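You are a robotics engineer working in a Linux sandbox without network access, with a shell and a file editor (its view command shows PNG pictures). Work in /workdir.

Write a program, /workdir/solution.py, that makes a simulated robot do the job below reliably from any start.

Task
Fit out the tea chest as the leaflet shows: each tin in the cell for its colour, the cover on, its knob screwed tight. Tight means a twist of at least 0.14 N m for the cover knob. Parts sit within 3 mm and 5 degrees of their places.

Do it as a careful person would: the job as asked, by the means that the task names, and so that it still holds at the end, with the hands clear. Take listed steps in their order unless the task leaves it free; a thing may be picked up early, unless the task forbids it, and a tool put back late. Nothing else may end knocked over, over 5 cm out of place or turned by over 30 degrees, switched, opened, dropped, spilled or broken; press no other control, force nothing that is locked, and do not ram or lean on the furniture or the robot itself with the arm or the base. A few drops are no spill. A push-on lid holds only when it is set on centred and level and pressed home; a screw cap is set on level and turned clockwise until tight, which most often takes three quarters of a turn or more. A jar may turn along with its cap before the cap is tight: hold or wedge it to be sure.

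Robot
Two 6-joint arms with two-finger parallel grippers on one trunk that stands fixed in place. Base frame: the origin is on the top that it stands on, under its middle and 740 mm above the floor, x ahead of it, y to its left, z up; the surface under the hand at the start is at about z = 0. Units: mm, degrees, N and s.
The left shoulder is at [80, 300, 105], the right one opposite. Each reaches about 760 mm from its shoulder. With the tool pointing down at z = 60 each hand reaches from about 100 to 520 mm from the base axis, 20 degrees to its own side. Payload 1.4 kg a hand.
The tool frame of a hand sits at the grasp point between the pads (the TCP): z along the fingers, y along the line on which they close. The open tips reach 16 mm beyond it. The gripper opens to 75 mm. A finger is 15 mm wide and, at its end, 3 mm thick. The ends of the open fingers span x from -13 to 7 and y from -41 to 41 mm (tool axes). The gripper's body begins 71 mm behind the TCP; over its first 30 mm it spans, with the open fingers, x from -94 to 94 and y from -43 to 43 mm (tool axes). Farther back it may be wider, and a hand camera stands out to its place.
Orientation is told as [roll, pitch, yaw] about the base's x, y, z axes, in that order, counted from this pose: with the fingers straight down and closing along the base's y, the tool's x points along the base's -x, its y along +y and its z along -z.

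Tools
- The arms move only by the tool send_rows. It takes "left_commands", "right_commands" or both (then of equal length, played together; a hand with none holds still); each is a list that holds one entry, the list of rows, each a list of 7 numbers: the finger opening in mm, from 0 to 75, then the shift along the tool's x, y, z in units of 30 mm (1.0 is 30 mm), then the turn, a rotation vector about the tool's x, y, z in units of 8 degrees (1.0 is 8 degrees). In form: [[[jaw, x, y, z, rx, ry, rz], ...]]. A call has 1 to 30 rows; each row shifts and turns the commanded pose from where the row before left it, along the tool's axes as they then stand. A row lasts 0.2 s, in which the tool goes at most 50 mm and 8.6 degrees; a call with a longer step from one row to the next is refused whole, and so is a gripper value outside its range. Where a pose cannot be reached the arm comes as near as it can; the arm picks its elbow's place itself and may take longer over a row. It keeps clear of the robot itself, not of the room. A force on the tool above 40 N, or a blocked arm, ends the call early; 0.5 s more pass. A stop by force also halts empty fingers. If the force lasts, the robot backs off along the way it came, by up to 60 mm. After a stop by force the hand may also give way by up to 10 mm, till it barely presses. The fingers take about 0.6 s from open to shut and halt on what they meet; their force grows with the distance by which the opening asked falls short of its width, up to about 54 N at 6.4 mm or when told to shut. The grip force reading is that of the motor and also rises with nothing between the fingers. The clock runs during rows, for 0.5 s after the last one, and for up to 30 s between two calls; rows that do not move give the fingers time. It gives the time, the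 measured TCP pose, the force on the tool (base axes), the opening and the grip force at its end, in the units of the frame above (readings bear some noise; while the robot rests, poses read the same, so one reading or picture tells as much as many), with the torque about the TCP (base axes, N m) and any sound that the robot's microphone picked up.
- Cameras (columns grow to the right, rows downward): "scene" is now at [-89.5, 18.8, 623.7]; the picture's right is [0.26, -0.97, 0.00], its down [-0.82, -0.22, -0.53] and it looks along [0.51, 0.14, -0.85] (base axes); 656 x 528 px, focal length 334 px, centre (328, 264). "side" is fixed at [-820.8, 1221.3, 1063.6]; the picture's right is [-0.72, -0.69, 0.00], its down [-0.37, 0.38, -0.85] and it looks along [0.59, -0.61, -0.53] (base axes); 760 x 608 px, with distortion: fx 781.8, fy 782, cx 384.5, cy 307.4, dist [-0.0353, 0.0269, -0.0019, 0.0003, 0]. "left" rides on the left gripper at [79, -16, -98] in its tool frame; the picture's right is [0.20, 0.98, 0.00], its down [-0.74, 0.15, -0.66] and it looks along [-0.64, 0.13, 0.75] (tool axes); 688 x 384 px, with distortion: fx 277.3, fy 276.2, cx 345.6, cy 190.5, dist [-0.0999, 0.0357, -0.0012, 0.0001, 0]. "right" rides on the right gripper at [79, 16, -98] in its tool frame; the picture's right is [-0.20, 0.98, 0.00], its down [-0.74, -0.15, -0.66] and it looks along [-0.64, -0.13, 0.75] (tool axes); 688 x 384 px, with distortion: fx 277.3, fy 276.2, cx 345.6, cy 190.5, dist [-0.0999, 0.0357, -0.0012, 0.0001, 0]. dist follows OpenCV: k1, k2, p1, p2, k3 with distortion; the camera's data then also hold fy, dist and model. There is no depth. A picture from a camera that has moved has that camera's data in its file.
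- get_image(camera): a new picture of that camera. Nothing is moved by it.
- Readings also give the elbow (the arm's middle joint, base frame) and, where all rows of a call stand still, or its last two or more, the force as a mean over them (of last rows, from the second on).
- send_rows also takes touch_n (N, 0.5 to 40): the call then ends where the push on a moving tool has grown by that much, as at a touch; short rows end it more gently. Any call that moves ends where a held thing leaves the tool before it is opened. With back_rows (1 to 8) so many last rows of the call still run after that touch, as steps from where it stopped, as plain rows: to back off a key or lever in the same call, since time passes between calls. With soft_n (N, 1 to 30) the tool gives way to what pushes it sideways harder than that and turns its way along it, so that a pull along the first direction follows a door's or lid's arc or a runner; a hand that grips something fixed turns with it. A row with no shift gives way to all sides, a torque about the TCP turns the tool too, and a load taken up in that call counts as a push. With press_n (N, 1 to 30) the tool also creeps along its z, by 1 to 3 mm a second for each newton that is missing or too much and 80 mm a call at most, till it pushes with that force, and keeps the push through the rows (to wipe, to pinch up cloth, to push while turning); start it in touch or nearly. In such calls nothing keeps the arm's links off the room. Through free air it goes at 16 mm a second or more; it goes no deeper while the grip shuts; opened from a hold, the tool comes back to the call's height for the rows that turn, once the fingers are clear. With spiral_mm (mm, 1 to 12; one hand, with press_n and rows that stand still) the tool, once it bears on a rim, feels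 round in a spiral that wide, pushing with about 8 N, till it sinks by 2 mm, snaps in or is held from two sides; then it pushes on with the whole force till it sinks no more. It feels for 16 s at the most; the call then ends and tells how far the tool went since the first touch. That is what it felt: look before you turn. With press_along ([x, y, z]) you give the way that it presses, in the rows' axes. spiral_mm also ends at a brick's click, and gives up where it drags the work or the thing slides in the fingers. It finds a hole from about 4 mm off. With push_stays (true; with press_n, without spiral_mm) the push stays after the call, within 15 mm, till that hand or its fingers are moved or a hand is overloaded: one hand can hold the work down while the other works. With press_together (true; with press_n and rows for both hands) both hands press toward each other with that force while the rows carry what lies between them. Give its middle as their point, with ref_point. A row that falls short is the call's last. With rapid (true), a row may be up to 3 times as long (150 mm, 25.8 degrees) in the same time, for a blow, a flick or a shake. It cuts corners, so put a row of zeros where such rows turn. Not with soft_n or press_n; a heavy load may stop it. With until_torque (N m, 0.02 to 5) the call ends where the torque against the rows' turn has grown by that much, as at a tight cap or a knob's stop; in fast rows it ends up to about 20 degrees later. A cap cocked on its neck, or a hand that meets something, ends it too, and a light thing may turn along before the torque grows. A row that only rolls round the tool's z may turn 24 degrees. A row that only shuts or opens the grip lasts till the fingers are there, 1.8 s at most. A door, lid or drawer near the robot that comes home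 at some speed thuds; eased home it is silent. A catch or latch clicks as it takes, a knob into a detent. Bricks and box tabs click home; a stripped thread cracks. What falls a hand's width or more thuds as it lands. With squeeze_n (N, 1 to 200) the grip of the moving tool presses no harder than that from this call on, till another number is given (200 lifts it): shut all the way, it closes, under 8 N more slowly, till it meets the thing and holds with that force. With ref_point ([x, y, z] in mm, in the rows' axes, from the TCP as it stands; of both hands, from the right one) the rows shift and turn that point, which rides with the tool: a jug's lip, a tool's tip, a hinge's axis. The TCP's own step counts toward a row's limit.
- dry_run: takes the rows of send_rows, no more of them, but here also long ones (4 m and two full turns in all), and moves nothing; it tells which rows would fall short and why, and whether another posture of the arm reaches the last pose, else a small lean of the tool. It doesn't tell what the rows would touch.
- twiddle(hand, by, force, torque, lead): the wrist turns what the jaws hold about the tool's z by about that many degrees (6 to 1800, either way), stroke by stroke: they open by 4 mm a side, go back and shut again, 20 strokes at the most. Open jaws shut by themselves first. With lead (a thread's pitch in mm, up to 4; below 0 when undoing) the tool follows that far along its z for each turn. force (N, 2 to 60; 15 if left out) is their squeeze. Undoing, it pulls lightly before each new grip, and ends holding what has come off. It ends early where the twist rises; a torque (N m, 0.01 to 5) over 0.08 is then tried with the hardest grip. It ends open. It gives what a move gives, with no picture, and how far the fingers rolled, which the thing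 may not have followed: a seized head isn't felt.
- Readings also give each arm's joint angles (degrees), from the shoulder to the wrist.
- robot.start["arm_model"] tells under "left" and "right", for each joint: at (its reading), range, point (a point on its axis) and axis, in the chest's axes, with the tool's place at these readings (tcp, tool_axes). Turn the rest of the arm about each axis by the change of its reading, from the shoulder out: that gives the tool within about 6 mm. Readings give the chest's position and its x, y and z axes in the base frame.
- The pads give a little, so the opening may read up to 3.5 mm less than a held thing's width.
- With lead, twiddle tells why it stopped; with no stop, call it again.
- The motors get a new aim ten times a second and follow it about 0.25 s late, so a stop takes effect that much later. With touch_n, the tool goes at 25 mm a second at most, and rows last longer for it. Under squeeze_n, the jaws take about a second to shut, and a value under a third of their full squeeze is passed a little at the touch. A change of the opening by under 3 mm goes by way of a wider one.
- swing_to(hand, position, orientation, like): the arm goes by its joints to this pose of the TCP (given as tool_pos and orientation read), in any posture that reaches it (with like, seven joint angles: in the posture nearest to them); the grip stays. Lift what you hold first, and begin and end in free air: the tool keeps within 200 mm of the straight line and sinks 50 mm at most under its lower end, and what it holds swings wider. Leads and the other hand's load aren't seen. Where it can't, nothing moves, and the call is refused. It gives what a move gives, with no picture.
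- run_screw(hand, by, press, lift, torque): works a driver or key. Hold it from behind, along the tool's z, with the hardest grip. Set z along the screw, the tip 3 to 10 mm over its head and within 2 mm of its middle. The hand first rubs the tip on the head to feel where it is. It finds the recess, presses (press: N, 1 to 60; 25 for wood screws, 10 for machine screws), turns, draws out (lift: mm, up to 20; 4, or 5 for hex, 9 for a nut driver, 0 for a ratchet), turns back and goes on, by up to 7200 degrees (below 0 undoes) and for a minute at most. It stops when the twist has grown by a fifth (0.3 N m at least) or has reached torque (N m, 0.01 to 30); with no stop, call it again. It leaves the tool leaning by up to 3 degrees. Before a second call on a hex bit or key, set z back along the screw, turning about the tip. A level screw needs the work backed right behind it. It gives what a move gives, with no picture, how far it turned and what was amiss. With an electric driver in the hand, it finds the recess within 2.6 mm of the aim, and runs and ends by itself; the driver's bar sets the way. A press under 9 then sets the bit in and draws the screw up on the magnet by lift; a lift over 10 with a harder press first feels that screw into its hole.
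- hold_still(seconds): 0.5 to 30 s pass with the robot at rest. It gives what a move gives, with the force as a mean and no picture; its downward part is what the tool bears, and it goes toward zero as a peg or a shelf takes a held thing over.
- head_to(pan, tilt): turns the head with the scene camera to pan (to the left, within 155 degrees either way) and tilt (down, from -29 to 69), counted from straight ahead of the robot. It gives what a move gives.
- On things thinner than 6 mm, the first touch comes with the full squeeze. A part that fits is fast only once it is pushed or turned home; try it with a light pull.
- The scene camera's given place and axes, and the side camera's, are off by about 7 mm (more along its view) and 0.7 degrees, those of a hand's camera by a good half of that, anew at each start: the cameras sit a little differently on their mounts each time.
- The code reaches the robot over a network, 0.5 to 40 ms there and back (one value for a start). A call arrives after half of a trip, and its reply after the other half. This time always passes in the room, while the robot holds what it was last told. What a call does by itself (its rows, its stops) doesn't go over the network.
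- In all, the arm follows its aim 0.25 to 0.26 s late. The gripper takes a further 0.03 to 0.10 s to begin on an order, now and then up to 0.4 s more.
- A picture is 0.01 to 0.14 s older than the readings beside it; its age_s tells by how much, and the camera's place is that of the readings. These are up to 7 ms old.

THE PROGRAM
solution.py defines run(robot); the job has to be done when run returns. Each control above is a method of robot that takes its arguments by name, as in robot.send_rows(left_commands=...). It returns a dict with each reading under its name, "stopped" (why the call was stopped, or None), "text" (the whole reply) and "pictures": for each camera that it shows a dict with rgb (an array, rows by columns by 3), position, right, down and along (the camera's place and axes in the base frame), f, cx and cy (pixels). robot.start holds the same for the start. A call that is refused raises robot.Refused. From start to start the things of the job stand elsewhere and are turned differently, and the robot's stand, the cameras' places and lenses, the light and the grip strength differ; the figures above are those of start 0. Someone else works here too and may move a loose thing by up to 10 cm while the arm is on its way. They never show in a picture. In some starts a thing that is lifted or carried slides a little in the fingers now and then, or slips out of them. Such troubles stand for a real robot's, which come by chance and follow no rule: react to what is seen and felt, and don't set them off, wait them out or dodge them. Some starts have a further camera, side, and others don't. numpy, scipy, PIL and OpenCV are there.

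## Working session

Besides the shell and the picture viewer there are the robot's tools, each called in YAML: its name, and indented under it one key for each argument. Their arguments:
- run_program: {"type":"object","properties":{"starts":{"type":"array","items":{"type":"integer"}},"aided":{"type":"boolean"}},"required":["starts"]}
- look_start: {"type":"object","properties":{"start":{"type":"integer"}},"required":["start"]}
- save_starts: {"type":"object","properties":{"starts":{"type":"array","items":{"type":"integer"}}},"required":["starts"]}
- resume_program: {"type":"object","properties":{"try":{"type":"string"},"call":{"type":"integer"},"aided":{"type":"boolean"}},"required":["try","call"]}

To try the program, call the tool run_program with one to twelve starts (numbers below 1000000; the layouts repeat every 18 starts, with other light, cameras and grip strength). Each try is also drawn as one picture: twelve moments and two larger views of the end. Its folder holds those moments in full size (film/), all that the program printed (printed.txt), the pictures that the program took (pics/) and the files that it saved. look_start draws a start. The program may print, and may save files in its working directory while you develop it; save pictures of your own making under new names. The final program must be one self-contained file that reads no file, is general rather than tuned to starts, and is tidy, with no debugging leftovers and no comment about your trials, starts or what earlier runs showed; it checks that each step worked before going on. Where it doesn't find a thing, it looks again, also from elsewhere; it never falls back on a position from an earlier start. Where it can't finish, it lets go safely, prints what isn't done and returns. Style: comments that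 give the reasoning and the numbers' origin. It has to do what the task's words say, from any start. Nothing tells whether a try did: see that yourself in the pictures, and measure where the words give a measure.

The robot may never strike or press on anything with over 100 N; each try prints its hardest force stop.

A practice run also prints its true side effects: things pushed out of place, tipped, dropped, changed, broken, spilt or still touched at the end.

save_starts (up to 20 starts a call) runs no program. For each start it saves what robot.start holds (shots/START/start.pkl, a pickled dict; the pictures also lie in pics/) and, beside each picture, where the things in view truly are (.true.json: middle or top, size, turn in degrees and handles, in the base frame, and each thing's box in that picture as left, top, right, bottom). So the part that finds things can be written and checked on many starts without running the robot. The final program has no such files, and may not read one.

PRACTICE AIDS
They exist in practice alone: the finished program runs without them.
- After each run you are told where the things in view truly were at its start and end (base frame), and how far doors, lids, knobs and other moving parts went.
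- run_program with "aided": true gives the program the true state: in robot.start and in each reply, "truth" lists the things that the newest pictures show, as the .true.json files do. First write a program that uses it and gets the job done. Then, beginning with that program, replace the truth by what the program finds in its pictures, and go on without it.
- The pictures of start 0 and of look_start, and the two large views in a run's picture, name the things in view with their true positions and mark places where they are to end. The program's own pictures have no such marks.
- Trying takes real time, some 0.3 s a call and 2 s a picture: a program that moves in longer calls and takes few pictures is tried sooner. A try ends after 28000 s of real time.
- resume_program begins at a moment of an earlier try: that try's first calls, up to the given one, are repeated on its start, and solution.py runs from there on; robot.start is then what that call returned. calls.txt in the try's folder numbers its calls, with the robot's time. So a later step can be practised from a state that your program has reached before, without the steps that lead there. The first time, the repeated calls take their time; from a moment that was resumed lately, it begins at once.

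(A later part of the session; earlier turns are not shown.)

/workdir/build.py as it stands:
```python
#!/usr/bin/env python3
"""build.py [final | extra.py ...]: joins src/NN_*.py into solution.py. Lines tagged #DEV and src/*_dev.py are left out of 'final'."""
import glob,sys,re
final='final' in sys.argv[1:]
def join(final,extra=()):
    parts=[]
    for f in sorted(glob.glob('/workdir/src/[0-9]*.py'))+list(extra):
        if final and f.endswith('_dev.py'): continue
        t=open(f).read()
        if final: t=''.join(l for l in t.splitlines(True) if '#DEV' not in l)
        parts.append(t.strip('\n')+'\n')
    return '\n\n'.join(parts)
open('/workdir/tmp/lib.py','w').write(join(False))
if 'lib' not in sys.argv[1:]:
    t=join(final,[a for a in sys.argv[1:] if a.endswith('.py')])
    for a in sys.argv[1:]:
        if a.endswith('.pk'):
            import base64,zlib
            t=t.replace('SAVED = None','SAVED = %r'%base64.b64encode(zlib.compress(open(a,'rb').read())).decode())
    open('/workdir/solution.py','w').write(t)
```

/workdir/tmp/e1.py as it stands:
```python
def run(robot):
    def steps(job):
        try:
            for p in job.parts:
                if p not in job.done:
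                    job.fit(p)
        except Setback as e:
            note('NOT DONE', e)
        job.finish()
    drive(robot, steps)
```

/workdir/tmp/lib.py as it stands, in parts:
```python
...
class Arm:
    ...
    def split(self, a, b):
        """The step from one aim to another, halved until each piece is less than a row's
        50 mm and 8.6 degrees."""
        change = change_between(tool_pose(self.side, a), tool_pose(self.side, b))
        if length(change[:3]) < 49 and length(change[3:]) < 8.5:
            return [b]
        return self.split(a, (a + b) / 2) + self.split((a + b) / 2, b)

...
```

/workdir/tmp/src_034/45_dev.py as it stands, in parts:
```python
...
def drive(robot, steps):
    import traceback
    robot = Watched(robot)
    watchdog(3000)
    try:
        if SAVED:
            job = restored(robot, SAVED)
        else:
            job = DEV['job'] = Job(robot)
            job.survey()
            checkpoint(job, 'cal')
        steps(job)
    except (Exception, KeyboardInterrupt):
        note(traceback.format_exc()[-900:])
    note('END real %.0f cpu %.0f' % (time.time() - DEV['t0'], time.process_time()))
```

View /workdir/runs/034_start47/film.png

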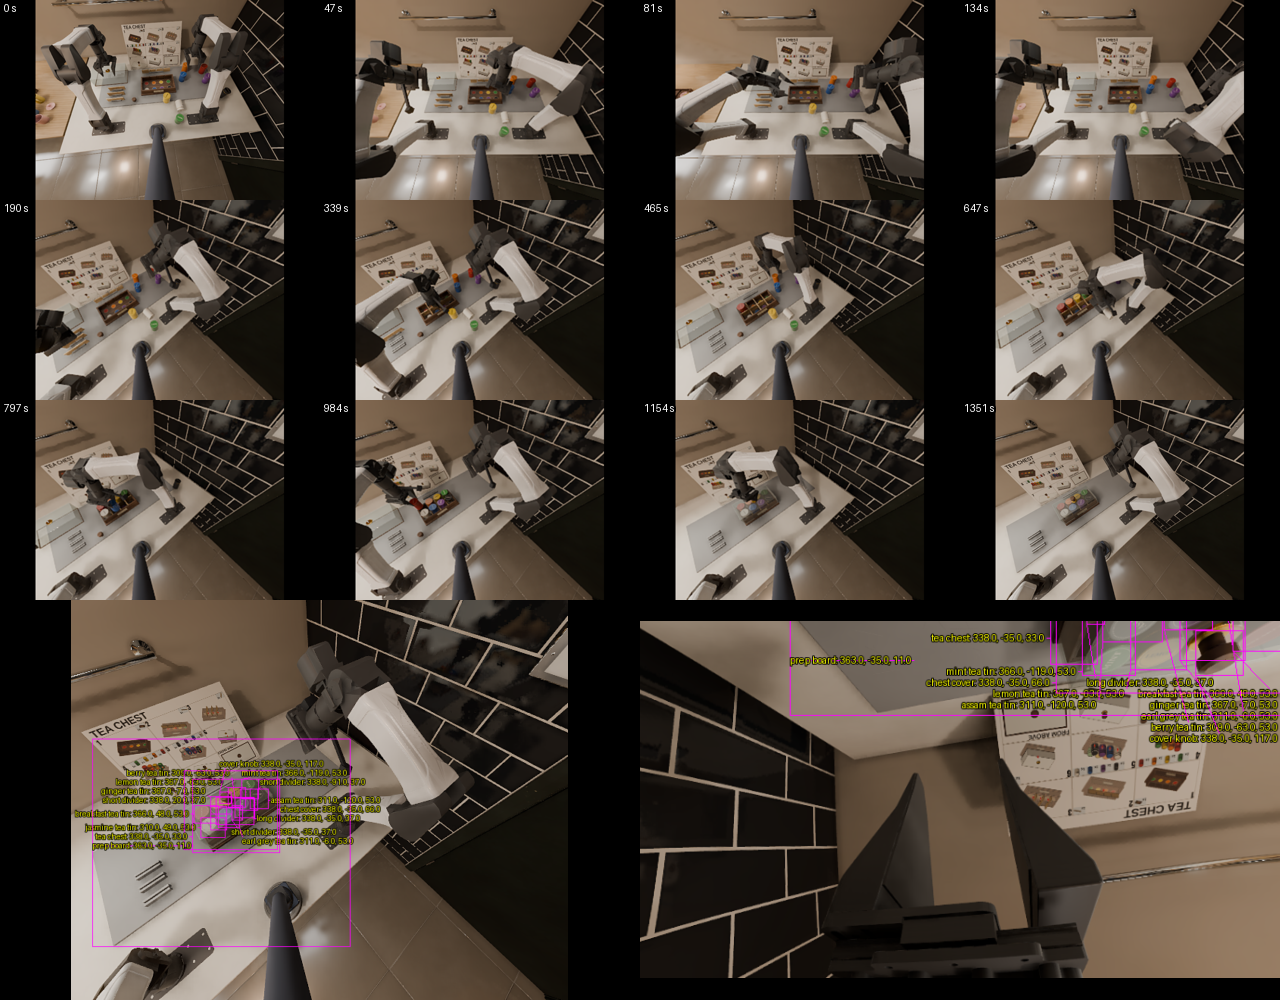

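```bash
cd /workdir && for x in 015_start4:461 023_start18:436 023_start21:309 023_start21:512 023_start23:383 025_start21:371 026_start26:342 030_start44:396 030_start56:358 033_start39:612 033_start42:344; do r=${x%:*}; n=${x#*:}; echo "$x  from $(grep "^$((n-1)) " runs/$r/moves.txt | sed 's/ q .*//; s/  */ /g') to $(grep "^$n " runs/$r/moves.txt | sed 's/ q .*//; s/  */ /g') $(grep "^.$n .*SETBACK" runs/$r/log.txt | sed 's/.*SETBACK the//; s/isn.t where it was expected//' | cut -c1-90)"; done; tail -3 runs/034_start47/calls.txt
```

```text
015_start4:461  from 460 r at [ 187.9 -303.6 249.3] to 461 l at [372.6 152. 278. ]  left arm stopped in row 11 (left hand): the held thing left the tool; the commanded pose 
023_start18:436  from 435 l at [230.8 7.5 104.1] to 436 l at [312.1 119.1 157.9]  assam tin  [([89.0, -13.0, 24.0], -142.0, 90)]
023_start21:309  from 308 l at [335.1 -24.4 104.9] to 309 l at [370.4 151.9 167.4]  ginger tin  [([426.0, 27.0, 32.0], 22.0, 90)]
023_start21:512  from 511 l at [166.2 256.9 95.2] to 512 l at [211.9 246.2 146. ]  assam tin  [([148.0, 298.0, 24.0], -133.0, 90)]
023_start23:383  from 382 r at [ 489.1 -282.8 98.4] to 383 r at [388.7 -34.8 192.9]  earl grey tin  [([489.0, -226.0, 32.0], -102.0, 90)]
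025_start21:371  from 370 l at [332.7 -26.4 72.7] to 371 l at [333. -26.7 103.8]  ginger tin  [([335.0, -10.0, 43.0], 77.0, 0)]
026_start26:342  from 341 r at [ 352. -349.7 72.3] to 342 r at [ 353. -350.4 104.2]  lemon tin  [([354.0, -375.0, 43.0], -60.0, 0)]
030_start44:396  from 395 r at [157.6 -22.9 96.7] to 396 r at [157.9 -21.8 102. ]  jasmine tin  [([146.0, 110.0, 24.0], -69.0, 90)]
030_start56:358  from 357 r at [ 119.2 -594.7 49.9] to 358 r at [ 213.1 -541.5 134. ]  lemon tin  [([136.0, -649.0, 24.0], -107.0, 90)]
033_start39:612  from 611 l at [356.6 386.1 70.7] to 612 l at [357.8 387.3 72.8]  knob  [([353.0, 388.0, 24.0], 137.0, 0)]
033_start42:344  from 343 l at [365.9 199.5 84.9] to 344 l at [366.3 198.6 131.5]  breakfast tin  [([365.0, 200.0, 53.0], 16.0, 0)]
854 1348.1 s get_image
855 1350.7 s send_rows
856 1351.4 s swing_to
```

```bash
cd /workdir && cat > tmp/d8.py <<'EOF'
import glob,re,numpy as np
for d in sorted(glob.glob('runs/02[369]*')+glob.glob('runs/03[03]*')):
    out=[];seen=None
    for l in open(d+'/log.txt'):
        if 'CHECKPOINT held' in l: seen=False
        m=re.match(r'\[\d+ \d+\] load (.*?) \[(.*?)\] (\d+) ([\d.]+)',l)
        if m and seen is False:
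            seen=True;v=np.array(m[2].split(),float);a,b=np.linalg.norm(v[:3]),np.linalg.norm(v[3:])
            k='D' if 'div' in m[1] else 't' if 'tin' in m[1] else m[1][0].upper()
            out.append(k+('%.0f/%.0f'%(a,b) if a>3.5 or b>4 else ''))
        if 'REPLY' in l and 'held thing left' in l: out.append('DROP')
    print(d[5:],' '.join(out))
EOF
python3 tmp/d8.py
```

```text
023_start18 D D D D t t t t t t t DROP
023_start20 D D D D t t t t t t t t t C K
023_start21 D D D D t DROP t2/4 t t t t t t DROP
023_start23 D D D D t t t t t2/4 DROP t t4/0
023_start24 D D D D31/2
023_start26 D D D D
026_start19 D D D D t t t t
026_start23 D D D D4/3 t t2/4 t t t t t t t t C K K K
026_start24 D D D D t t t t t t t t C K
026_start26 D D D D t t DROP t t t6/1 t t t t t t C K DROP DROP
026_start29 D D D D t t t t t t t t t C K
026_start33 D D D D t t t t t t t t t t C K
029_start22 D8/3
029_start27 D D D D t t t t t t t t C K
029_start28 D D D D t t t t t t t t C K
029_start30 D D D D4/5 t t t t t t t t C4/0 K
029_start31 D D D D t t t t t t t t t C K
029_start32 D D D D t t t3/4 t t t t t C K
029_start34 D D D D t4/6 t t t t t t t t t C K
029_start35 D D D D t4/6 t t t t t t t C K
029_start38 D D D D t t t t t t t t C K
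029_start43 D D D D t t t t t t t t C K
030_start22 D D
030_start37 D D D D t t t t t t t t t t C K K19/10 K4/28 K
030_start41 D D D D t t t t t t t t t t t t C K K K
030_start44 D D D D t t t t t DROP t t t t t t t C K
030_start52 D D D D t t t t t t t t t t t C K
030_start56 D D D D4/4 t t DROP t4/3 t t t t t t t t t t C K
033_start22 D D D D20/6 D t t t t t t t t t C K
033_start37 D D D D t t t t t t t t t t C K
033_start39 D D D D t17/6 t t t t t t t C DROP K
033_start42 D D D D t DROP t t6/1 t t t t t C K
033_start44 D D D D t t t t t t t5/2 t4/1 t t t C K
033_start45 D D D D t t t t t t t t C K
```

```bash
cd /workdir && ./build.py tmp/e1.py
```

```text
(no output)
```

run_program:
  starts: [54,57,59,61,62,49,50,51,70,53,74,55]
  aided: true

```text
start 54: the program crashed; ended at 1188 s after 721 calls; force stops 0; side effects: none; picture: runs/035_start54/film.png
truly, at the start (base frame, mm): long divider middle [478.0, 215.0, 27.0], turned -90.0 degrees; short divider middle [248.0, 515.0, 27.0], turned -90.0 degrees; short divider middle [293.0, 515.0, 27.0], turned -90.0 degrees; short divider middle [338.0, 515.0, 27.0], turned -90.0 degrees; breakfast tea tin middle [126.0, 46.0, 35.0], turned 77.0 degrees; ginger tea tin middle [184.0, 146.0, 39.0], turned 102.0 degrees; lemon tea tin middle [103.0, -155.0, 35.0], turned -39.0 degrees; mint tea tin middle [367.0, 40.0, 43.0], turned 157.0 degrees; jasmine tea tin middle [443.0, -28.0, 43.0], turned -178.0 degrees; earl grey tea tin middle [246.0, -280.0, 35.0], turned 57.0 degrees; berry tea tin middle [294.0, -55.0, 43.0], turned -80.0 degrees; assam tea tin middle [206.0, 0.0, 43.0], turned 179.0 degrees; chest cover middle [443.0, 507.0, 56.0], turned -90.0 degrees; cover knob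 middle [119.0, 503.0, 16.0], turned -10.0 degrees; tea chest middle [338.0, 215.0, 33.0], turned -90.0 degrees; prep board middle [363.0, 215.0, 11.0], turned -90.0 degrees
truly, at the end (base frame, mm): long divider middle [338.0, 215.0, 37.0], turned 90.0 degrees; short divider middle [337.0, 159.0, 37.0], turned -180.0 degrees; short divider middle [338.0, 215.0, 37.0], turned -180.0 degrees; short divider middle [338.0, 271.0, 37.0], turned 180.0 degrees; breakfast tea tin middle [365.0, 299.0, 53.0], turned -156.0 degrees; ginger tea tin middle [366.0, 244.0, 53.0], turned -20.0 degrees; lemon tea tin middle [365.0, 188.0, 53.0], turned 9.0 degrees; mint tea tin middle [365.0, 132.0, 53.0], turned 176.0 degrees; jasmine tea tin middle [310.0, 299.0, 53.0], turned -169.0 degrees; earl grey tea tin middle [310.0, 244.0, 53.0], turned -57.0 degrees; berry tea tin middle [309.0, 188.0, 53.0], turned 89.0 degrees; assam tea tin middle [310.0, 132.0, 53.0], turned 11.0 degrees; chest cover middle [338.0, 216.0, 66.0], turned -90.0 degrees; cover knob middle [338.0, 216.0, 119.0], turned -79.0 degrees; tea chest middle [338.0, 215.0, 33.0], turned -90.0 degrees; prep board middle [363.0, 215.0, 11.0], turned -90.0 degrees

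start 57: the program ran to its end; ended at 1190 s after 722 calls; force stops 0; side effects: none; picture: runs/035_start57/film.png
truly, at the start (base frame, mm): long divider middle [478.0, 215.0, 27.0], turned -90.0 degrees; short divider middle [248.0, 515.0, 27.0], turned -90.0 degrees; short divider middle [293.0, 515.0, 27.0], turned -90.0 degrees; short divider middle [338.0, 515.0, 27.0], turned -90.0 degrees; breakfast tea tin middle [337.0, -200.0, 43.0], turned -178.0 degrees; ginger tea tin middle [336.0, -12.0, 43.0], turned 73.0 degrees; lemon tea tin middle [216.0, -55.0, 43.0], turned 54.0 degrees; mint tea tin middle [310.0, -106.0, 43.0], turned -126.0 degrees; jasmine tea tin middle [138.0, 28.0, 35.0], turned -27.0 degrees; earl grey tea tin middle [482.0, 15.0, 43.0], turned -95.0 degrees; berry tea tin middle [518.0, -138.0, 43.0], turned 101.0 degrees; assam tea tin middle [171.0, 272.0, 35.0], turned -84.0 degrees; chest cover middle [449.0, 578.0, 56.0], turned 105.0 degrees; cover knob middle [352.0, 387.0, 24.0], turned 136.0 degrees; tea chest middle [338.0, 215.0, 33.0], turned -90.0 degrees; prep board middle [363.0, 215.0, 11.0], turned -90.0 degrees
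truly, at the end (base frame, mm): long divider middle [337.0, 215.0, 37.0], turned -90.0 degrees; short divider middle [337.0, 159.0, 37.0], turned -180.0 degrees; short divider middle [337.0, 215.0, 37.0], turned -180.0 degrees; short divider middle [338.0, 271.0, 37.0], turned 180.0 degrees; breakfast tea tin middle [365.0, 300.0, 53.0], turned -166.0 degrees; ginger tea tin middle [365.0, 243.0, 53.0], turned 64.0 degrees; lemon tea tin middle [365.0, 187.0, 53.0], turned 70.0 degrees; mint tea tin middle [365.0, 131.0, 53.0], turned -97.0 degrees; jasmine tea tin middle [310.0, 298.0, 53.0], turned 57.0 degrees; earl grey tea tin middle [310.0, 243.0, 53.0], turned -35.0 degrees; berry tea tin middle [309.0, 187.0, 53.0], turned 135.0 degrees; assam tea tin middle [309.0, 132.0, 53.0], turned 122.0 degrees; chest cover middle [338.0, 215.0, 66.0], turned 89.0 degrees; cover knob middle [338.0, 215.0, 117.0], turned -104.0 degrees; tea chest middle [338.0, 215.0, 33.0], turned -90.0 degrees; prep board middle [363.0, 215.0, 11.0], turned -90.0 degrees

start 59: the program crashed; ended at 1056 s after 626 calls; force stops 0; side effects: none; picture: runs/035_start59/film.png
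truly, at the start (base frame, mm): long divider middle [478.0, 15.0, 27.0], turned -90.0 degrees; short divider middle [248.0, 315.0, 27.0], turned -90.0 degrees; short divider middle [293.0, 315.0, 27.0], turned -90.0 degrees; short divider middle [338.0, 315.0, 27.0], turned -90.0 degrees; breakfast tea tin middle [372.0, -159.0, 43.0], turned -110.0 degrees; ginger tea tin middle [211.0, -121.0, 43.0], turned 80.0 degrees; lemon tea tin middle [116.0, -191.0, 35.0], turned -79.0 degrees; mint tea tin middle [256.0, -260.0, 43.0], turned -163.0 degrees; jasmine tea tin middle [268.0, -469.0, 24.0], turned -176.0 degrees; earl grey tea tin middle [481.0, -293.0, 43.0], turned 93.0 degrees; berry tea tin middle [156.0, -290.0, 35.0], turned -123.0 degrees; assam tea tin middle [453.0, -366.0, 43.0], turned -68.0 degrees; chest cover middle [519.0, 369.0, 56.0], turned -35.0 degrees; cover knob middle [132.0, 262.0, 16.0], turned 150.0 degrees; prep board middle [363.0, 15.0, 11.0], turned -90.0 degrees; tea chest middle [338.0, 15.0, 33.0], turned -90.0 degrees
truly, at the end (base frame, mm): long divider middle [337.0, 15.0, 37.0], turned -90.0 degrees; short divider middle [337.0, 15.0, 37.0], turned -180.0 degrees; short divider middle [338.0, -41.0, 37.0], turned 180.0 degrees; short divider middle [338.0, 71.0, 37.0], turned -180.0 degrees; breakfast tea tin middle [366.0, 99.0, 53.0], turned 152.0 degrees; ginger tea tin middle [366.0, 43.0, 53.0], turned 100.0 degrees; lemon tea tin middle [366.0, -11.0, 53.0], turned -177.0 degrees; mint tea tin middle [366.0, -69.0, 53.0], turned -73.0 degrees; jasmine tea tin middle [309.0, 98.0, 53.0], turned -129.0 degrees; earl grey tea tin middle [309.0, 44.0, 53.0], turned 97.0 degrees; berry tea tin middle [309.0,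 -11.0, 53.0], turned -134.0 degrees; assam tea tin middle [309.0, -70.0, 53.0], turned 42.0 degrees; chest cover middle [338.0, 15.0, 66.0], turned -90.0 degrees; cover knob middle [378.0, 493.0, 16.0], turned -87.0 degrees; tea chest middle [338.0, 15.0, 33.0], turned -90.0 degrees; prep board middle [363.0, 15.0, 11.0], turned -90.0 degrees

start 61: the program crashed; ended at 1159 s after 721 calls; force stops 0; side effects: none; picture: runs/035_start61/film.png
truly, at the start (base frame, mm): long divider middle [478.0, 15.0, 27.0], turned -90.0 degrees; short divider middle [248.0, 315.0, 27.0], turned -90.0 degrees; short divider middle [293.0, 315.0, 27.0], turned -90.0 degrees; short divider middle [338.0, 315.0, 27.0], turned -90.0 degrees; breakfast tea tin middle [353.0, -386.0, 43.0], turned 114.0 degrees; ginger tea tin middle [374.0, -164.0, 43.0], turned 45.0 degrees; lemon tea tin middle [299.0, -180.0, 43.0], turned 180.0 degrees; mint tea tin middle [454.0, -171.0, 43.0], turned 18.0 degrees; jasmine tea tin middle [454.0, -336.0, 43.0], turned -77.0 degrees; earl grey tea tin middle [179.0, -145.0, 39.0], turned 60.0 degrees; berry tea tin middle [65.0, -70.0, 35.0], turned 5.0 degrees; assam tea tin middle [138.0, -377.0, 35.0], turned 40.0 degrees; chest cover middle [443.0, 307.0, 56.0], turned -90.0 degrees; cover knob middle [115.0, 28.0, 16.0], turned -32.0 degrees; prep board middle [363.0, 15.0, 11.0], turned -90.0 degrees; tea chest middle [338.0, 15.0, 33.0], turned -90.0 degrees
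truly, at the end (base frame, mm): long divider middle [338.0, 15.0, 37.0], turned -90.0 degrees; short divider middle [337.0, -41.0, 37.0], turned 180.0 degrees; short divider middle [338.0, 15.0, 37.0], turned -180.0 degrees; short divider middle [338.0, 71.0, 37.0], turned -180.0 degrees; breakfast tea tin middle [367.0, 100.0, 53.0], turned 173.0 degrees; ginger tea tin middle [366.0, 43.0, 53.0], turned 108.0 degrees; lemon tea tin middle [366.0, -13.0, 53.0], turned -167.0 degrees; mint tea tin middle [365.0, -69.0, 53.0], turned 108.0 degrees; jasmine tea tin middle [311.0, 99.0, 53.0], turned 3.0 degrees; earl grey tea tin middle [310.0, 43.0, 53.0], turned -149.0 degrees; berry tea tin middle [309.0, -14.0, 53.0], turned 58.0 degrees; assam tea tin middle [310.0, -69.0, 53.0], turned 166.0 degrees; chest cover middle [338.0, 14.0, 66.0], turned -90.0 degrees; cover knob middle [338.0, 14.0, 123.0], turned -50.0 degrees; tea chest middle [338.0, 15.0, 33.0], turned -90.0 degrees; prep board middle [363.0, 15.0, 11.0], turned -90.0 degrees

start 62: the simulator could not run this start; take another

start 49: the program crashed; ended at 1137 s after 724 calls; force stops 0; side effects: none; picture: runs/035_start49/film.png
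truly, at the start (base frame, mm): long divider middle [478.0, 115.0, 27.0], turned -90.0 degrees; short divider middle [248.0, 415.0, 27.0], turned -90.0 degrees; short divider middle [293.0, 415.0, 27.0], turned -90.0 degrees; short divider middle [338.0, 415.0, 27.0], turned -90.0 degrees; breakfast tea tin middle [135.0, -193.0, 35.0], turned 17.0 degrees; ginger tea tin middle [110.0, 88.0, 35.0], turned -83.0 degrees; lemon tea tin middle [465.0, -216.0, 43.0], turned 75.0 degrees; mint tea tin middle [482.0, -59.0, 43.0], turned 134.0 degrees; jasmine tea tin middle [180.0, -24.0, 39.0], turned 177.0 degrees; earl grey tea tin middle [102.0, -1.0, 35.0], turned 3.0 degrees; berry tea tin middle [548.0, -141.0, 39.0], turned 54.0 degrees; assam tea tin middle [429.0, -141.0, 43.0], turned 170.0 degrees; chest cover middle [514.0, 479.0, 55.0], turned 43.0 degrees; cover knob middle [174.0, 60.0, 16.0], turned -8.0 degrees; sugar pot middle [155.0, 867.0, 26.0], turned -125.0 degrees; sugar pot lid middle [255.0, 867.0, 15.0], turned -90.0 degrees
truly, at the end (base frame, mm): long divider middle [338.0, 115.0, 37.0], turned -90.0 degrees; short divider middle [338.0, 115.0, 37.0], turned -180.0 degrees; short divider middle [338.0, 171.0, 37.0], turned -180.0 degrees; short divider middle [338.0, 59.0, 37.0], turned 180.0 degrees; breakfast tea tin middle [367.0, 200.0, 53.0], turned -134.0 degrees; ginger tea tin middle [367.0, 143.0, 53.0], turned -54.0 degrees; lemon tea tin middle [365.0, 86.0, 53.0], turned 112.0 degrees; mint tea tin middle [365.0, 31.0, 53.0], turned -84.0 degrees; jasmine tea tin middle [309.0, 199.0, 53.0], turned 176.0 degrees; earl grey tea tin middle [311.0, 143.0, 53.0], turned -87.0 degrees; berry tea tin middle [311.0, 88.0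, 53.0], turned 56.0 degrees; assam tea tin middle [312.0, 32.0, 53.0], turned -43.0 degrees; chest cover middle [514.0, 479.0, 55.0], turned 43.0 degrees; cover knob middle [174.0, 60.0, 16.0], turned -8.0 degrees; tea chest middle [338.0, 115.0, 33.0], turned -90.0 degrees; prep board middle [363.0, 115.0, 11.0], turned -90.0 degrees

start 50: the program crashed; ended at 1146 s after 746 calls; force stops 0; side effects: tc knob is still touched; picture: runs/035_start50/film.png
truly, at the start (base frame, mm): long divider middle [478.0, 15.0, 27.0], turned -90.0 degrees; short divider middle [248.0, 315.0, 27.0], turned -90.0 degrees; short divider middle [293.0, 315.0, 27.0], turned -90.0 degrees; short divider middle [338.0, 315.0, 27.0], turned -90.0 degrees; breakfast tea tin middle [329.0, -492.0, 35.0], turned 65.0 degrees; ginger tea tin middle [183.0, -285.0, 39.0], turned -166.0 degrees; lemon tea tin middle [543.0, -273.0, 39.0], turned -152.0 degrees; mint tea tin middle [270.0, -303.0, 43.0], turned 112.0 degrees; jasmine tea tin middle [365.0, -241.0, 43.0], turned 116.0 degrees; earl grey tea tin middle [451.0, -346.0, 43.0], turned 18.0 degrees; berry tea tin middle [278.0, -210.0, 43.0], turned -9.0 degrees; assam tea tin middle [163.0, -177.0, 35.0], turned -180.0 degrees; chest cover middle [468.0, 403.0, 56.0], turned 108.0 degrees; cover knob middle [238.0, 218.0, 24.0], turned 115.0 degrees; prep board middle [363.0, 15.0, 11.0], turned -90.0 degrees; tea chest middle [338.0, 15.0, 33.0], turned -90.0 degrees
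truly, at the end (base frame, mm): long divider middle [338.0, 15.0, 37.0], turned -90.0 degrees; short divider middle [339.0, -41.0, 37.0], turned 180.0 degrees; short divider middle [339.0, 15.0, 37.0], turned 180.0 degrees; short divider middle [338.0, 71.0, 37.0], turned 180.0 degrees; breakfast tea tin middle [367.0, 99.0, 53.0], turned 124.0 degrees; ginger tea tin middle [367.0, 42.0, 53.0], turned 169.0 degrees; lemon tea tin middle [366.0, -13.0, 53.0], turned -99.0 degrees; mint tea tin middle [367.0, -68.0, 53.0], turned 151.0 degrees; jasmine tea tin middle [311.0, 100.0, 53.0], turned 140.0 degrees; earl grey tea tin middle [311.0, 44.0, 53.0], turned 65.0 degrees; berry tea tin middle [312.0, -12.0, 53.0], turned 19.0 degrees; assam tea tin middle [310.0, -69.0, 53.0], turned -141.0 degrees; chest cover middle [340.0, 14.0, 66.0], turned 90.0 degrees; cover knob middle [340.0, 14.0, 120.0], turned 12.0 degrees; tea chest middle [339.0, 15.0, 33.0], turned -90.0 degrees; prep board middle [363.0, 15.0, 11.0], turned -90.0 degrees

start 51: the program crashed; ended at 1180 s after 697 calls; force stops 0; side effects: tc cover is still touched; picture: runs/035_start51/film.png
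truly, at the start (base frame, mm): long divider middle [478.0, 15.0, 27.0], turned -90.0 degrees; short divider middle [248.0, 315.0, 27.0], turned -90.0 degrees; short divider middle [293.0, 315.0, 27.0], turned -90.0 degrees; short divider middle [338.0, 315.0, 27.0], turned -90.0 degrees; breakfast tea tin middle [75.0, -139.0, 35.0], turned -180.0 degrees; ginger tea tin middle [153.0, -11.0, 24.0], turned 90.0 degrees; lemon tea tin middle [316.0, -262.0, 43.0], turned 159.0 degrees; mint tea tin middle [418.0, -462.0, 24.0], turned 177.0 degrees; jasmine tea tin middle [140.0, -123.0, 35.0], turned 95.0 degrees; earl grey tea tin middle [477.0, -163.0, 43.0], turned 168.0 degrees; berry tea tin middle [513.0, -289.0, 43.0], turned 177.0 degrees; assam tea tin middle [263.0, -164.0, 43.0], turned 73.0 degrees; chest cover middle [443.0, 307.0, 56.0], turned -90.0 degrees; cover knob middle [210.0, 109.0, 24.0], turned -69.0 degrees; prep board middle [363.0, 15.0, 11.0], turned -90.0 degrees; tea chest middle [338.0, 15.0, 33.0], turned -90.0 degrees
truly, at the end (base frame, mm): long divider middle [338.0, 15.0, 37.0], turned -90.0 degrees; short divider middle [338.0, 71.0, 37.0], turned 180.0 degrees; short divider middle [337.0, 15.0, 37.0], turned -180.0 degrees; short divider middle [338.0, -41.0, 37.0], turned -180.0 degrees; breakfast tea tin middle [366.0, 98.0, 53.0], turned -124.0 degrees; ginger tea tin middle [365.0, 44.0, 53.0], turned 44.0 degrees; lemon tea tin middle [365.0, -13.0, 53.0], turned -99.0 degrees; mint tea tin middle [367.0, -69.0, 53.0], turned 33.0 degrees; jasmine tea tin middle [310.0, 99.0, 53.0], turned 42.0 degrees; earl grey tea tin middle [309.0, 42.0, 53.0], turned -157.0 degrees; berry tea tin middle [310.0, -11.0, 53.0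], turned -132.0 degrees; assam tea tin middle [308.0, -70.0, 53.0], turned 39.0 degrees; chest cover middle [338.0, 14.0, 110.0], turned -90.0 degrees; cover knob middle [210.0, 109.0, 24.0], turned -69.0 degrees; tea chest middle [338.0, 15.0, 33.0], turned -90.0 degrees; prep board middle [363.0, 15.0, 11.0], turned -90.0 degrees

start 70: the simulator could not run this start; take another

start 53: the simulator could not run this start; take another

start 74: the simulator could not run this start; take another

start 55: the program crashed; ended at 1210 s after 691 calls; force stops 0; side effects: tc knob is still touched; picture: runs/035_start55/film.png
truly, at the start (base frame, mm): long divider middle [478.0, 115.0, 27.0], turned -90.0 degrees; short divider middle [248.0, 415.0, 27.0], turned -90.0 degrees; short divider middle [293.0, 415.0, 27.0], turned -90.0 degrees; short divider middle [338.0, 415.0, 27.0], turned -90.0 degrees; breakfast tea tin middle [450.0, -247.0, 43.0], turned 13.0 degrees; ginger tea tin middle [185.0, 255.0, 40.0], turned -68.0 degrees; lemon tea tin middle [364.0, -136.0, 43.0], turned 100.0 degrees; mint tea tin middle [182.0, -133.0, 39.0], turned -102.0 degrees; jasmine tea tin middle [150.0, -319.0, 24.0], turned -82.0 degrees; earl grey tea tin middle [364.0, -377.0, 35.0], turned -32.0 degrees; berry tea tin middle [286.0, -241.0, 43.0], turned 87.0 degrees; assam tea tin middle [620.0, -171.0, 35.0], turned 86.0 degrees; chest cover middle [443.0, 407.0, 56.0], turned -90.0 degrees; cover knob middle [218.0, 53.0, 24.0], turned 63.0 degrees; sugar pot lid middle [255.0, 867.0, 15.0], turned -90.0 degrees; sugar pot middle [155.0, 867.0, 26.0], turned -125.0 degrees
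truly, at the end (base frame, mm): long divider middle [337.0, 115.0, 37.0], turned -90.0 degrees; short divider middle [338.0, 59.0, 37.0], turned 180.0 degrees; short divider middle [337.0, 171.0, 37.0], turned -180.0 degrees; short divider middle [337.0, 115.0, 37.0], turned -180.0 degrees; breakfast tea tin middle [364.0, 199.0, 53.0], turned 46.0 degrees; ginger tea tin middle [365.0, 142.0, 53.0], turned 3.0 degrees; lemon tea tin middle [365.0, 86.0, 53.0], turned 160.0 degrees; mint tea tin middle [365.0, 31.0, 53.0], turned -169.0 degrees; jasmine tea tin middle [310.0, 197.0, 53.0], turned 131.0 degrees; earl grey tea tin middle [310.0, 143.0, 53.0], turned -2.0 degrees; berry tea tin middle [309.0, 87.0, 53.0], turned 129.0 degrees; assam tea tin middle [309.0, 30.0, 53.0], turned 111.0 degrees; chest cover middle [338.0, 115.0, 66.0], turned -91.0 degrees; cover knob middle [338.0, 115.0, 119.0], turned 81.0 degrees; tea chest middle [338.0, 115.0, 33.0], turned -90.0 degrees; prep board middle [363.0, 115.0, 11.0], turned -90.0 degrees
```

```bash
cd /workdir; for d in runs/035*; do echo "$d: $(tail -n 2 $d/printed.txt 2>/dev/null | cut -c1-150 | tr '\n' '|') $(grep -s CHECKPOINT $d/log.txt | tail -1) $(tail -n 1 $d/log.txt 2>/dev/null | cut -c1-60)"; done; free -m; nproc; uptime; ps aux --sort=-%cpu | head -5 | cut -c1-150; H=12 ./sm 035
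```

```text
runs/035_start49:  [722 1133] CHECKPOINT assam tin real 3055 cpu 273 mem 378 [722 1133] CHECKPOINT assam tin real 3055 cpu 273 mem 378
runs/035_start50:  [707 1043] CHECKPOINT on stud real 2900 cpu 236 mem 379 [741 1132]    stroke 0.08 28.8 [ 0.2  -0.07  0.12  0.33  0.1
runs/035_start51:  [687 1165] CHECKPOINT held cover real 3035 cpu 342 mem 378 [695 1178] chest [-0.39  0.08 -0.02 -0.07  0.14  0.18] 154 0
runs/035_start53:   [146 203] spot jasmine tin ('0.73', array([126., -96.,  35.]
runs/035_start54:  [674 1054] CHECKPOINT on stud real 2859 cpu 268 mem 356 [718 1180]    stroke 0.02 28.9 [ 0.64  0.35  0.26 -0.11 -0.1
runs/035_start55:  [647 1084] CHECKPOINT on stud real 2873 cpu 297 mem 340 [686 1195]    stroke -0.04 29.0 [ 2.31 -0.68  0.78  0.04  0.
runs/035_start57:  [720 1186] CHECKPOINT knob real 3016 cpu 209 mem 377 [722 1190] END real 3020 cpu 209
runs/035_start59:  [618 1041] CHECKPOINT held knob real 3013 cpu 352 mem 378 [622 1049] load knob [ 1.4   0.02  0.04 -0.04 -0.06 -0.  ] 1
runs/035_start61:  [720 1155] CHECKPOINT on stud real 3057 cpu 262 mem 378 [720 1155] CHECKPOINT on stud real 3057 cpu 262 mem 378
runs/035_start62:   [138 179]   borne earl grey tin [ 548. -401.   35.] 0 [14 13
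runs/035_start70:   [89 114] calibrated left [-0.54  0.96 -0.74  3.59 -1.75  0.2
runs/035_start74:   [140 185]   borne lemon tin [ 163. -610.   24.] 90 [17 10 14
               total        used        free      shared  buff/cache   available
Mem:            3984         384        3269          13         567        3600
Swap:              0           0           0
2
 20:51:54 up 17:38,  0 users,  load average: 0.38, 0.78, 3.73
USER       PID %CPU %MEM    VSZ   RSS TTY      STAT START   TIME COMMAND
root     28998  0.6  0.0      0     0 ?        I    20:20   0:12 [kdamond.0]
root         1  0.4  0.3  66908 14692 ?        S<Ll 03:13   4:53 /process_api --firecracker-init --addr 0.0.0.0:2024 --max-ws-buffer-size 32768 --bloc
root        51  0.3  0.0      0     0 ?        S    03:13   3:52 [kswapd0]
== 035_start49: [722 1133] assam tin
[343 481] confirm breakfast tin False [0. 0. 0. 0. 0. 0.]
[447 642] confirm lemon tin False [0. 0. 0. 0. 0. 0.]
[516 754] TRUTH moved earl grey tea tin [102, -1, 35] [79, 49, 35] 4 0
[517 762] TRUTH moved earl grey tea tin [79, 49, 35] [70, 71, 35] 4 0
[520 765] SETBACK the earl grey tin isn't where it was expected [([70, 71, 35], 4, 0)]
[608 901] REPLY send_rows stopped in row 13 (right hand): the held thing left the tool {'stopped in row 13 (right hand)': 'the held thing left the too
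[608 901] SETBACK the assam tin isn't where it was expected [([392, -128, 32], -9, 90)]
[613 907] confirm assam tin False [0. 0. 0. 0. 0. 0.]
[618 917] confirm assam tin False [0. 0. 0. 0. 0. 0.]
[622 927] confirm assam tin False [0. 0. 0. 0. 0. 0.]
[640 977] SETBACK the assam tin lies otherwise than it seemed [([412, -131, 32], -9, 90)]
== 035_start50: [707 1043] on stud
[379 532] TRUTH moved ginger tea tin [182, -285, 39] [178, -291, 41] -165 12
== 035_start51: [665 1122] assam tin
[376 604] confirm ginger tin False [0. 0. 0. 0. 0. 0.]
[461 791] REPLY send_rows stopped in row 7 (left hand): the held thing left the tool {'stopped in row 7 (left hand)': 'the held thing left the tool; t
[461 791] SETBACK the jasmine tin isn't where it was expected [([150, -70, 24], 172, 90)]
[604 1032] REPLY send_rows stopped in row 9 (right hand): the held thing left the tool {'stopped in row 9 (right hand)': 'the held thing left the tool
[604 1032] SETBACK the assam tin isn't where it was expected [([315, -63, 82], 45, 34)]
[609 1039] confirm assam tin False [0. 0. 0. 0. 0. 0.]
[613 1044] confirm assam tin False [0. 0. 0. 0. 0. 0.]
[617 1050] confirm assam tin False [0. 0. 0. 0. 0. 0.]
== 035_start53: 
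== 035_start54: [674 1054] on stud
== 035_start55: [647 1084] on stud
[432 693] TRUTH moved berry tea tin [286, -241, 43] [379, -215, 43] 85 0
[447 750] TRUTH moved berry tea tin [379, -215, 43] [377, -221, 46] 85 8
[448 751] TRUTH moved berry tea tin [377, -221, 46] [378, -215, 43] 85 0
[457 768] SETBACK the berry tin isn't where it was expected [([269, -105, 32], -102, 90)]
== 035_start57: [720 1186] knob real
[512 781] SETBACK the right arm doesn't come to its aim [([310, 189, 100], 140, 1)]
== 035_start59: [603 960] cover real
[608 996] SETBACK the knob lies otherwise than it seemed [([132, 262, 16], 150, 180)]
== 035_start61: [720 1155] on stud
[405 598] REPLY send_rows stopped in row 9 (right hand): the held thing left the tool {'stopped in row 9 (right hand)': 'the held thing left the tool;
[405 598] SETBACK the mint tin isn't where it was expected [([441, -152, 43], 30, 0)]
[453 681] TRUTH moved jasmine tea tin [454, -336, 43] [389, -350, 43] -70 0
[456 684] SETBACK the jasmine tin isn't where it was expected [([389, -350, 43], -70, 0)]
[513 787] REPLY send_rows stopped in row 8 (left hand): the held thing left the tool {'stopped in row 8 (left hand)': 'the held thing left the tool; t
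[513 787] SETBACK the earl grey tin isn't where it was expected [([107, -153, 24], 76, 90)]
[594 942] REPLY send_rows None {'right hand out of reach, approached as far as the arm can': "row 5 (row 5: the arm would meet the robot's body; short
[594 942] SETBACK the right arm fell short [([138, -377, 35], 40, 0)]
[603 968] REPLY send_rows None {'right hand out of reach, approached as far as the arm can': "row 5 (row 5: the arm would meet the robot's body; short
[603 968] SETBACK the right arm fell short [([138, -377, 35], 40, 0)]
== 035_start62: 
[30 36] TRUTH moved jasmine tea tin [182, -94, 39] [166, -35, 35] -68 0
== 035_start70: 
== 035_start74: 
```

```bash
cd /workdir && sed -i 's/watchdog(3000)/watchdog(4200)/' src/45_dev.py; awk '/^.(59[89]|6[0-6][0-9]) /' runs/035_start51/log.txt | grep -v "borne\|settled\|chest \[" | sed 's/  */ /g' | cut -c1-190 | head -40; echo; awk '/^.4[2345][0-9] /' runs/035_start55/log.txt | grep -v "borne\|settled\|chest \[" | sed 's/  */ /g' | cut -c1-190 | head -40; grep -E "^44[3-9] " runs/035_start55/moves.txt | sed 's/  */ /g' | cut -c1-70
```

```text
[599 1020] refit assam tin [ 0.5 0.7 0.7 1.6 -0.4 0. ] 102 merit 0.77 share 0.77 exposed 1.00 lines 19 [0.77 0.77 0.59 0.59]
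[601 1025] at hold [ 0.7 -0.7 0.4 0. 0.5 0. ] 70.0
[602 1027] gripped 46.8 [ 0.2 0.2 0.3 -0. 0.1 -0.2]
[603 1029] CHECKPOINT held assam tin real 2837 cpu 320 mem 378
[604 1032] REPLY send_rows stopped in row 9 (right hand): the held thing left the tool; the commanded pose is now the measured one {'stopped in row 9 (right hand)': 'the held thing left the 
[604 1032] SETBACK the assam tin isn't where it was expected [([315.0, -63.0, 82.0], 45.0, 34)]
[605 1034] CHECKPOINT recover real 2844 cpu 320 mem 378
[609 1039] refit assam tin [ 0.2 -2.7 -0.1 -0.4 0.5 0. ] 28 merit 0.29 share 0.29 exposed 0.73 lines -14 [0.29]
[609 1039] confirm assam tin False [0. 0. 0. 0. 0. 0.]
[613 1044] refit assam tin [-1. 0.4 -0.5 -0.9 -0.4 -0. ] 35 merit 0.40 share 0.40 exposed 0.66 lines -13 [0.4]
[613 1044] confirm assam tin False [0. 0. 0. 0. 0. 0.]
[617 1050] refit assam tin [ 1. -1.5 5.3 0.8 0.3 -0. ] 31 merit 0.31 share 0.31 exposed 0.75 lines -16 [0.31]
[617 1050] confirm assam tin False [0. 0. 0. 0. 0. 0.]
[629 1067] spot assam tin ('0.80', array([307., -57., 82.]), array([0.34, 0.44, 0.83]))
[629 1067] plan assam tin 39 15.0 right home tilt 35 [ 5. 0. 27.] [45. 26. 76. 75. 89. -8.] [ 43. -9. 126. 25. 87. -2.]
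[634 1086] refit assam tin [-0.4 -0.2 -0.2 0.2 -0.2 0. ] 110 merit 0.83 share 0.83 exposed 0.97 lines 22 [0.83 0.66]
[636 1090] at hold [-0.6 0.1 1.5 -0. 0.1 0.1] 58.75
[638 1092] gripped 46.5 [ 0.3 0.3 -0.1 0.1 0. -0.2]
[639 1094] CHECKPOINT held assam tin real 2929 cpu 335 mem 378
[644 1100] load assam tin [-1.19 0.4 -0. 0.49 1.22 -0. ] 61 0.82 True w 46.5
[650 1106] tin [-0.29 -0.83 27.22]
[660 1117] tin [-0.28 0.53 0.45]
[665 1122] refit assam tin [ 1.7 -0.5 0.4 0. 0. -0. ] 75 merit 0.33 share 0.81 exposed 0.71 lines 13 [0.81]
[665 1122] CHECKPOINT assam tin real 2982 cpu 336 mem 378

[420 679] load mint tin [ 0.03 0.04 0.68 -0.33 0.42 -0. ] 94 0.92 True w 46.5
[424 685] tin [ 0.64 0.08 25.02]
[426 688] tin [ 0.33 -0.34 0.31]
[431 693] refit mint tin [-0.1 0.6 -0.7 0.4 0.3 -0. ] 105 merit 0.91 share 0.91 exposed 0.88 lines 19 [0.91]
[431 693] CHECKPOINT mint tin real 2229 cpu 218 mem 340
[431 693] plan jasmine tin 4 53.1 right (array([ 254., -110., 32.]), array([-0.98, 0.21, 0. ])) tilt 105 [-11. 0. -34.] [-20. 8. 130. 70. 75. -35.] [28. 24. 98. 67. 82. 38.]
[432 693] TRUTH moved berry tea tin [286.0, -241.0, 43.0] [379.0, -215.0, 43.0] 85.0 0
[436 730] refit jasmine tin [ 0.8 0.9 3.4 -2.4 0.5 0. ] 61 merit 0.91 share 0.91 exposed 0.68 lines 5 [0.91 0.91 0.7 0.7 ]
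[438 734] at hold [ 1.2 -0.6 0.4 -0.1 0.3 0.4] 55.0
[439 735] gripped 46.5 [-0.1 0.4 0.2 -0.2 -0.1 -0.1]
[440 737] CHECKPOINT held jasmine tin real 2331 cpu 260 mem 340
[444 746] load jasmine tin [ 0.07 0.34 0.45 0.27 -0.85 0. ] 70 0.89 True w 46.5
[447 750] TRUTH moved berry tea tin [379.0, -215.0, 43.0] [377.0, -221.0, 46.0] 85.0 8
[448 751] TRUTH moved berry tea tin [377.0, -221.0, 46.0] [378.0, -215.0, 43.0] 85.0 0
[448 753] plan jasmine tin 75 15.0 left home tilt 45 [ 1. 0. 27.] [ 79. 26. 98. 30. 132. 59.] [ 59. -6. 139. 45. 137. -88.]
[454 765] refit jasmine tin [ 2.3 -11. -2.7 -0.5 -0.5 -0. ] 104 merit 0.80 share 0.80 exposed 1.00 lines 22 [0.79 0.8 0.75 0.74]
[457 768] refit jasmine tin [-0. -0.3 -1.1 -0. 0.1 -0. ] 114 merit 0.86 share 0.86 exposed 1.00 lines 20 [0.86 0.86 0.76 0.76]
[457 768] neighbour berry tin 1.00 0.00
[457 768] SETBACK the berry tin isn't where it was expected [([269.0, -105.0, 32.0], -102.0, 90)]
[458 772] CHECKPOINT recover real 2385 cpu 264 mem 340
443 r at [ 286.4 -116. 72.1] q [28. 22. 94. 73. 82. 39.] lag [ 0.18 0.
445 r at [ 285.5 -116.5 42.1] q [29. 23. 99. 66. 83. 39.] lag [ 0.13 0
446 r at [ 285.7 -116.6 42.7] q [29. 23. 99. 67. 83. 39.] lag [ 0.06 0
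447 r at [ 285.6 -116.8 42.7] q [29. 23. 99. 67. 83. 39.] lag [ 0.08 0
448 r at [ 284.8 -117.3 79.7] q [28. 21. 93. 75. 83. 38.] lag [-0.25 -
449 r at [ 213.1 -291.8 242.2] q [ 0. -40. 105. 76. 90. 0.] lag [-0.55
```

```bash
cd /workdir && awk '/^.(58[89]|59[0-9]|6[01][0-9]) /' runs/035_start61/log.txt | grep -v "borne\|settled\|chest \[" | sed 's/  */ /g' | cut -c1-230 | head -20; grep -E "^(59[0-6]|60[0-4]) " runs/035_start61/moves.txt | sed 's/  */ /g; s/lag.*w/w/' | cut -c1-90
```

```text
[592 938] refit assam tin [ 0.6 0.6 -0.6 0. -0.1 -0. ] 98 merit 0.84 share 0.88 exposed 0.83 lines 18 [0.9 0.88 0.67 0.7 ]
[594 942] REPLY send_rows None {'right hand out of reach, approached as far as the arm can': "row 5 (row 5: the arm would meet the robot's body; short by 3.0 mm and 0.0 degrees)"}
[594 942] SETBACK the right arm fell short [([138.0, -377.0, 35.0], 40.0, 0)]
[596 946] CHECKPOINT recover real 2707 cpu 229 mem 378
[596 946] plan assam tin 14 20.0 right home tilt 5 [ 2. 0. 32.] [-51. -34. 140. 69. 94. 32.] [ 47. 16. 94. 69. 84. -81.]
[601 964] refit assam tin [-0.4 0.5 0. 0.3 -0. -0. ] 74 merit 0.72 share 0.82 exposed 0.67 lines 16 [0.83 0.82 0.67 0.67]
[603 968] REPLY send_rows None {'right hand out of reach, approached as far as the arm can': "row 5 (row 5: the arm would meet the robot's body; short by 4.0 mm and 0.0 degrees)"}
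[603 968] SETBACK the right arm fell short [([138.0, -377.0, 35.0], 40.0, 0)]
[604 970] CHECKPOINT recover real 2747 cpu 242 mem 378
[604 970] plan assam tin 12 17.4 right home tilt 0 [ 2. 0. 33.] [-31. -29. 139. 71. 91. -33.] [ 49. 17. 93. 69. 89. -79.]
[609 985] refit assam tin [ 0.7 0.6 -0.1 -0.4 0.1 0. ] 80 merit 0.93 share 0.93 exposed 0.64 lines 16 [0.93 0.93 0.86 0.88]
[611 989] at hold [-0.5 -0.2 -0.1 -0. -0.2 -0.1] 66.25
[612 990] gripped 46.8 [ 0.2 0.2 0.4 -0.1 0.1 -0. ]
[613 992] CHECKPOINT held assam tin real 2781 cpu 247 mem 378
[619 1003] load assam tin [-1.14 0.22 0.33 0.52 0.56 -0. ] 95 0.88 True w 46.8
590 r at [ 138.4 -366.3 106.4] q [-55. -30. 130. 80. 91. 33.] w 75.0
591 r at [ 138.1 -366.5 106.1] q [-55. -30. 130. 80. 91. 33.] w 75.0
593 r at [ 137.9 -366.2 97.3] q [-55. -31. 132. 78. 91. 33.] w 62.1
594 r at [ 138.4 -366.6 73.3] q [-56. -30. 137. 72. 91. 33.] w 62.1
595 l at [312.8 -3.3 152.6] q [51. 27. 63. 77. 94. 9.] w 54.6
596 r at [ 137.7 -365.7 116.2] q [-55. -30. 127. 82. 91. 34.] w 62.1
600 r at [ 137.8 -366.8 105.2] q [-51. -34. 131. 78. 94. 32.] w 75.0
602 r at [ 137.5 -367.4 96.2] q [-51. -33. 133. 76. 94. 32.] w 62.1
603 r at [ 137.4 -366.7 72.7] q [-51. -34. 139. 71. 94. 32.] w 62.1
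604 r at [ 137.9 -366.8 117.2] q [-50. -34. 128. 81. 94. 33.] w 62.1
```

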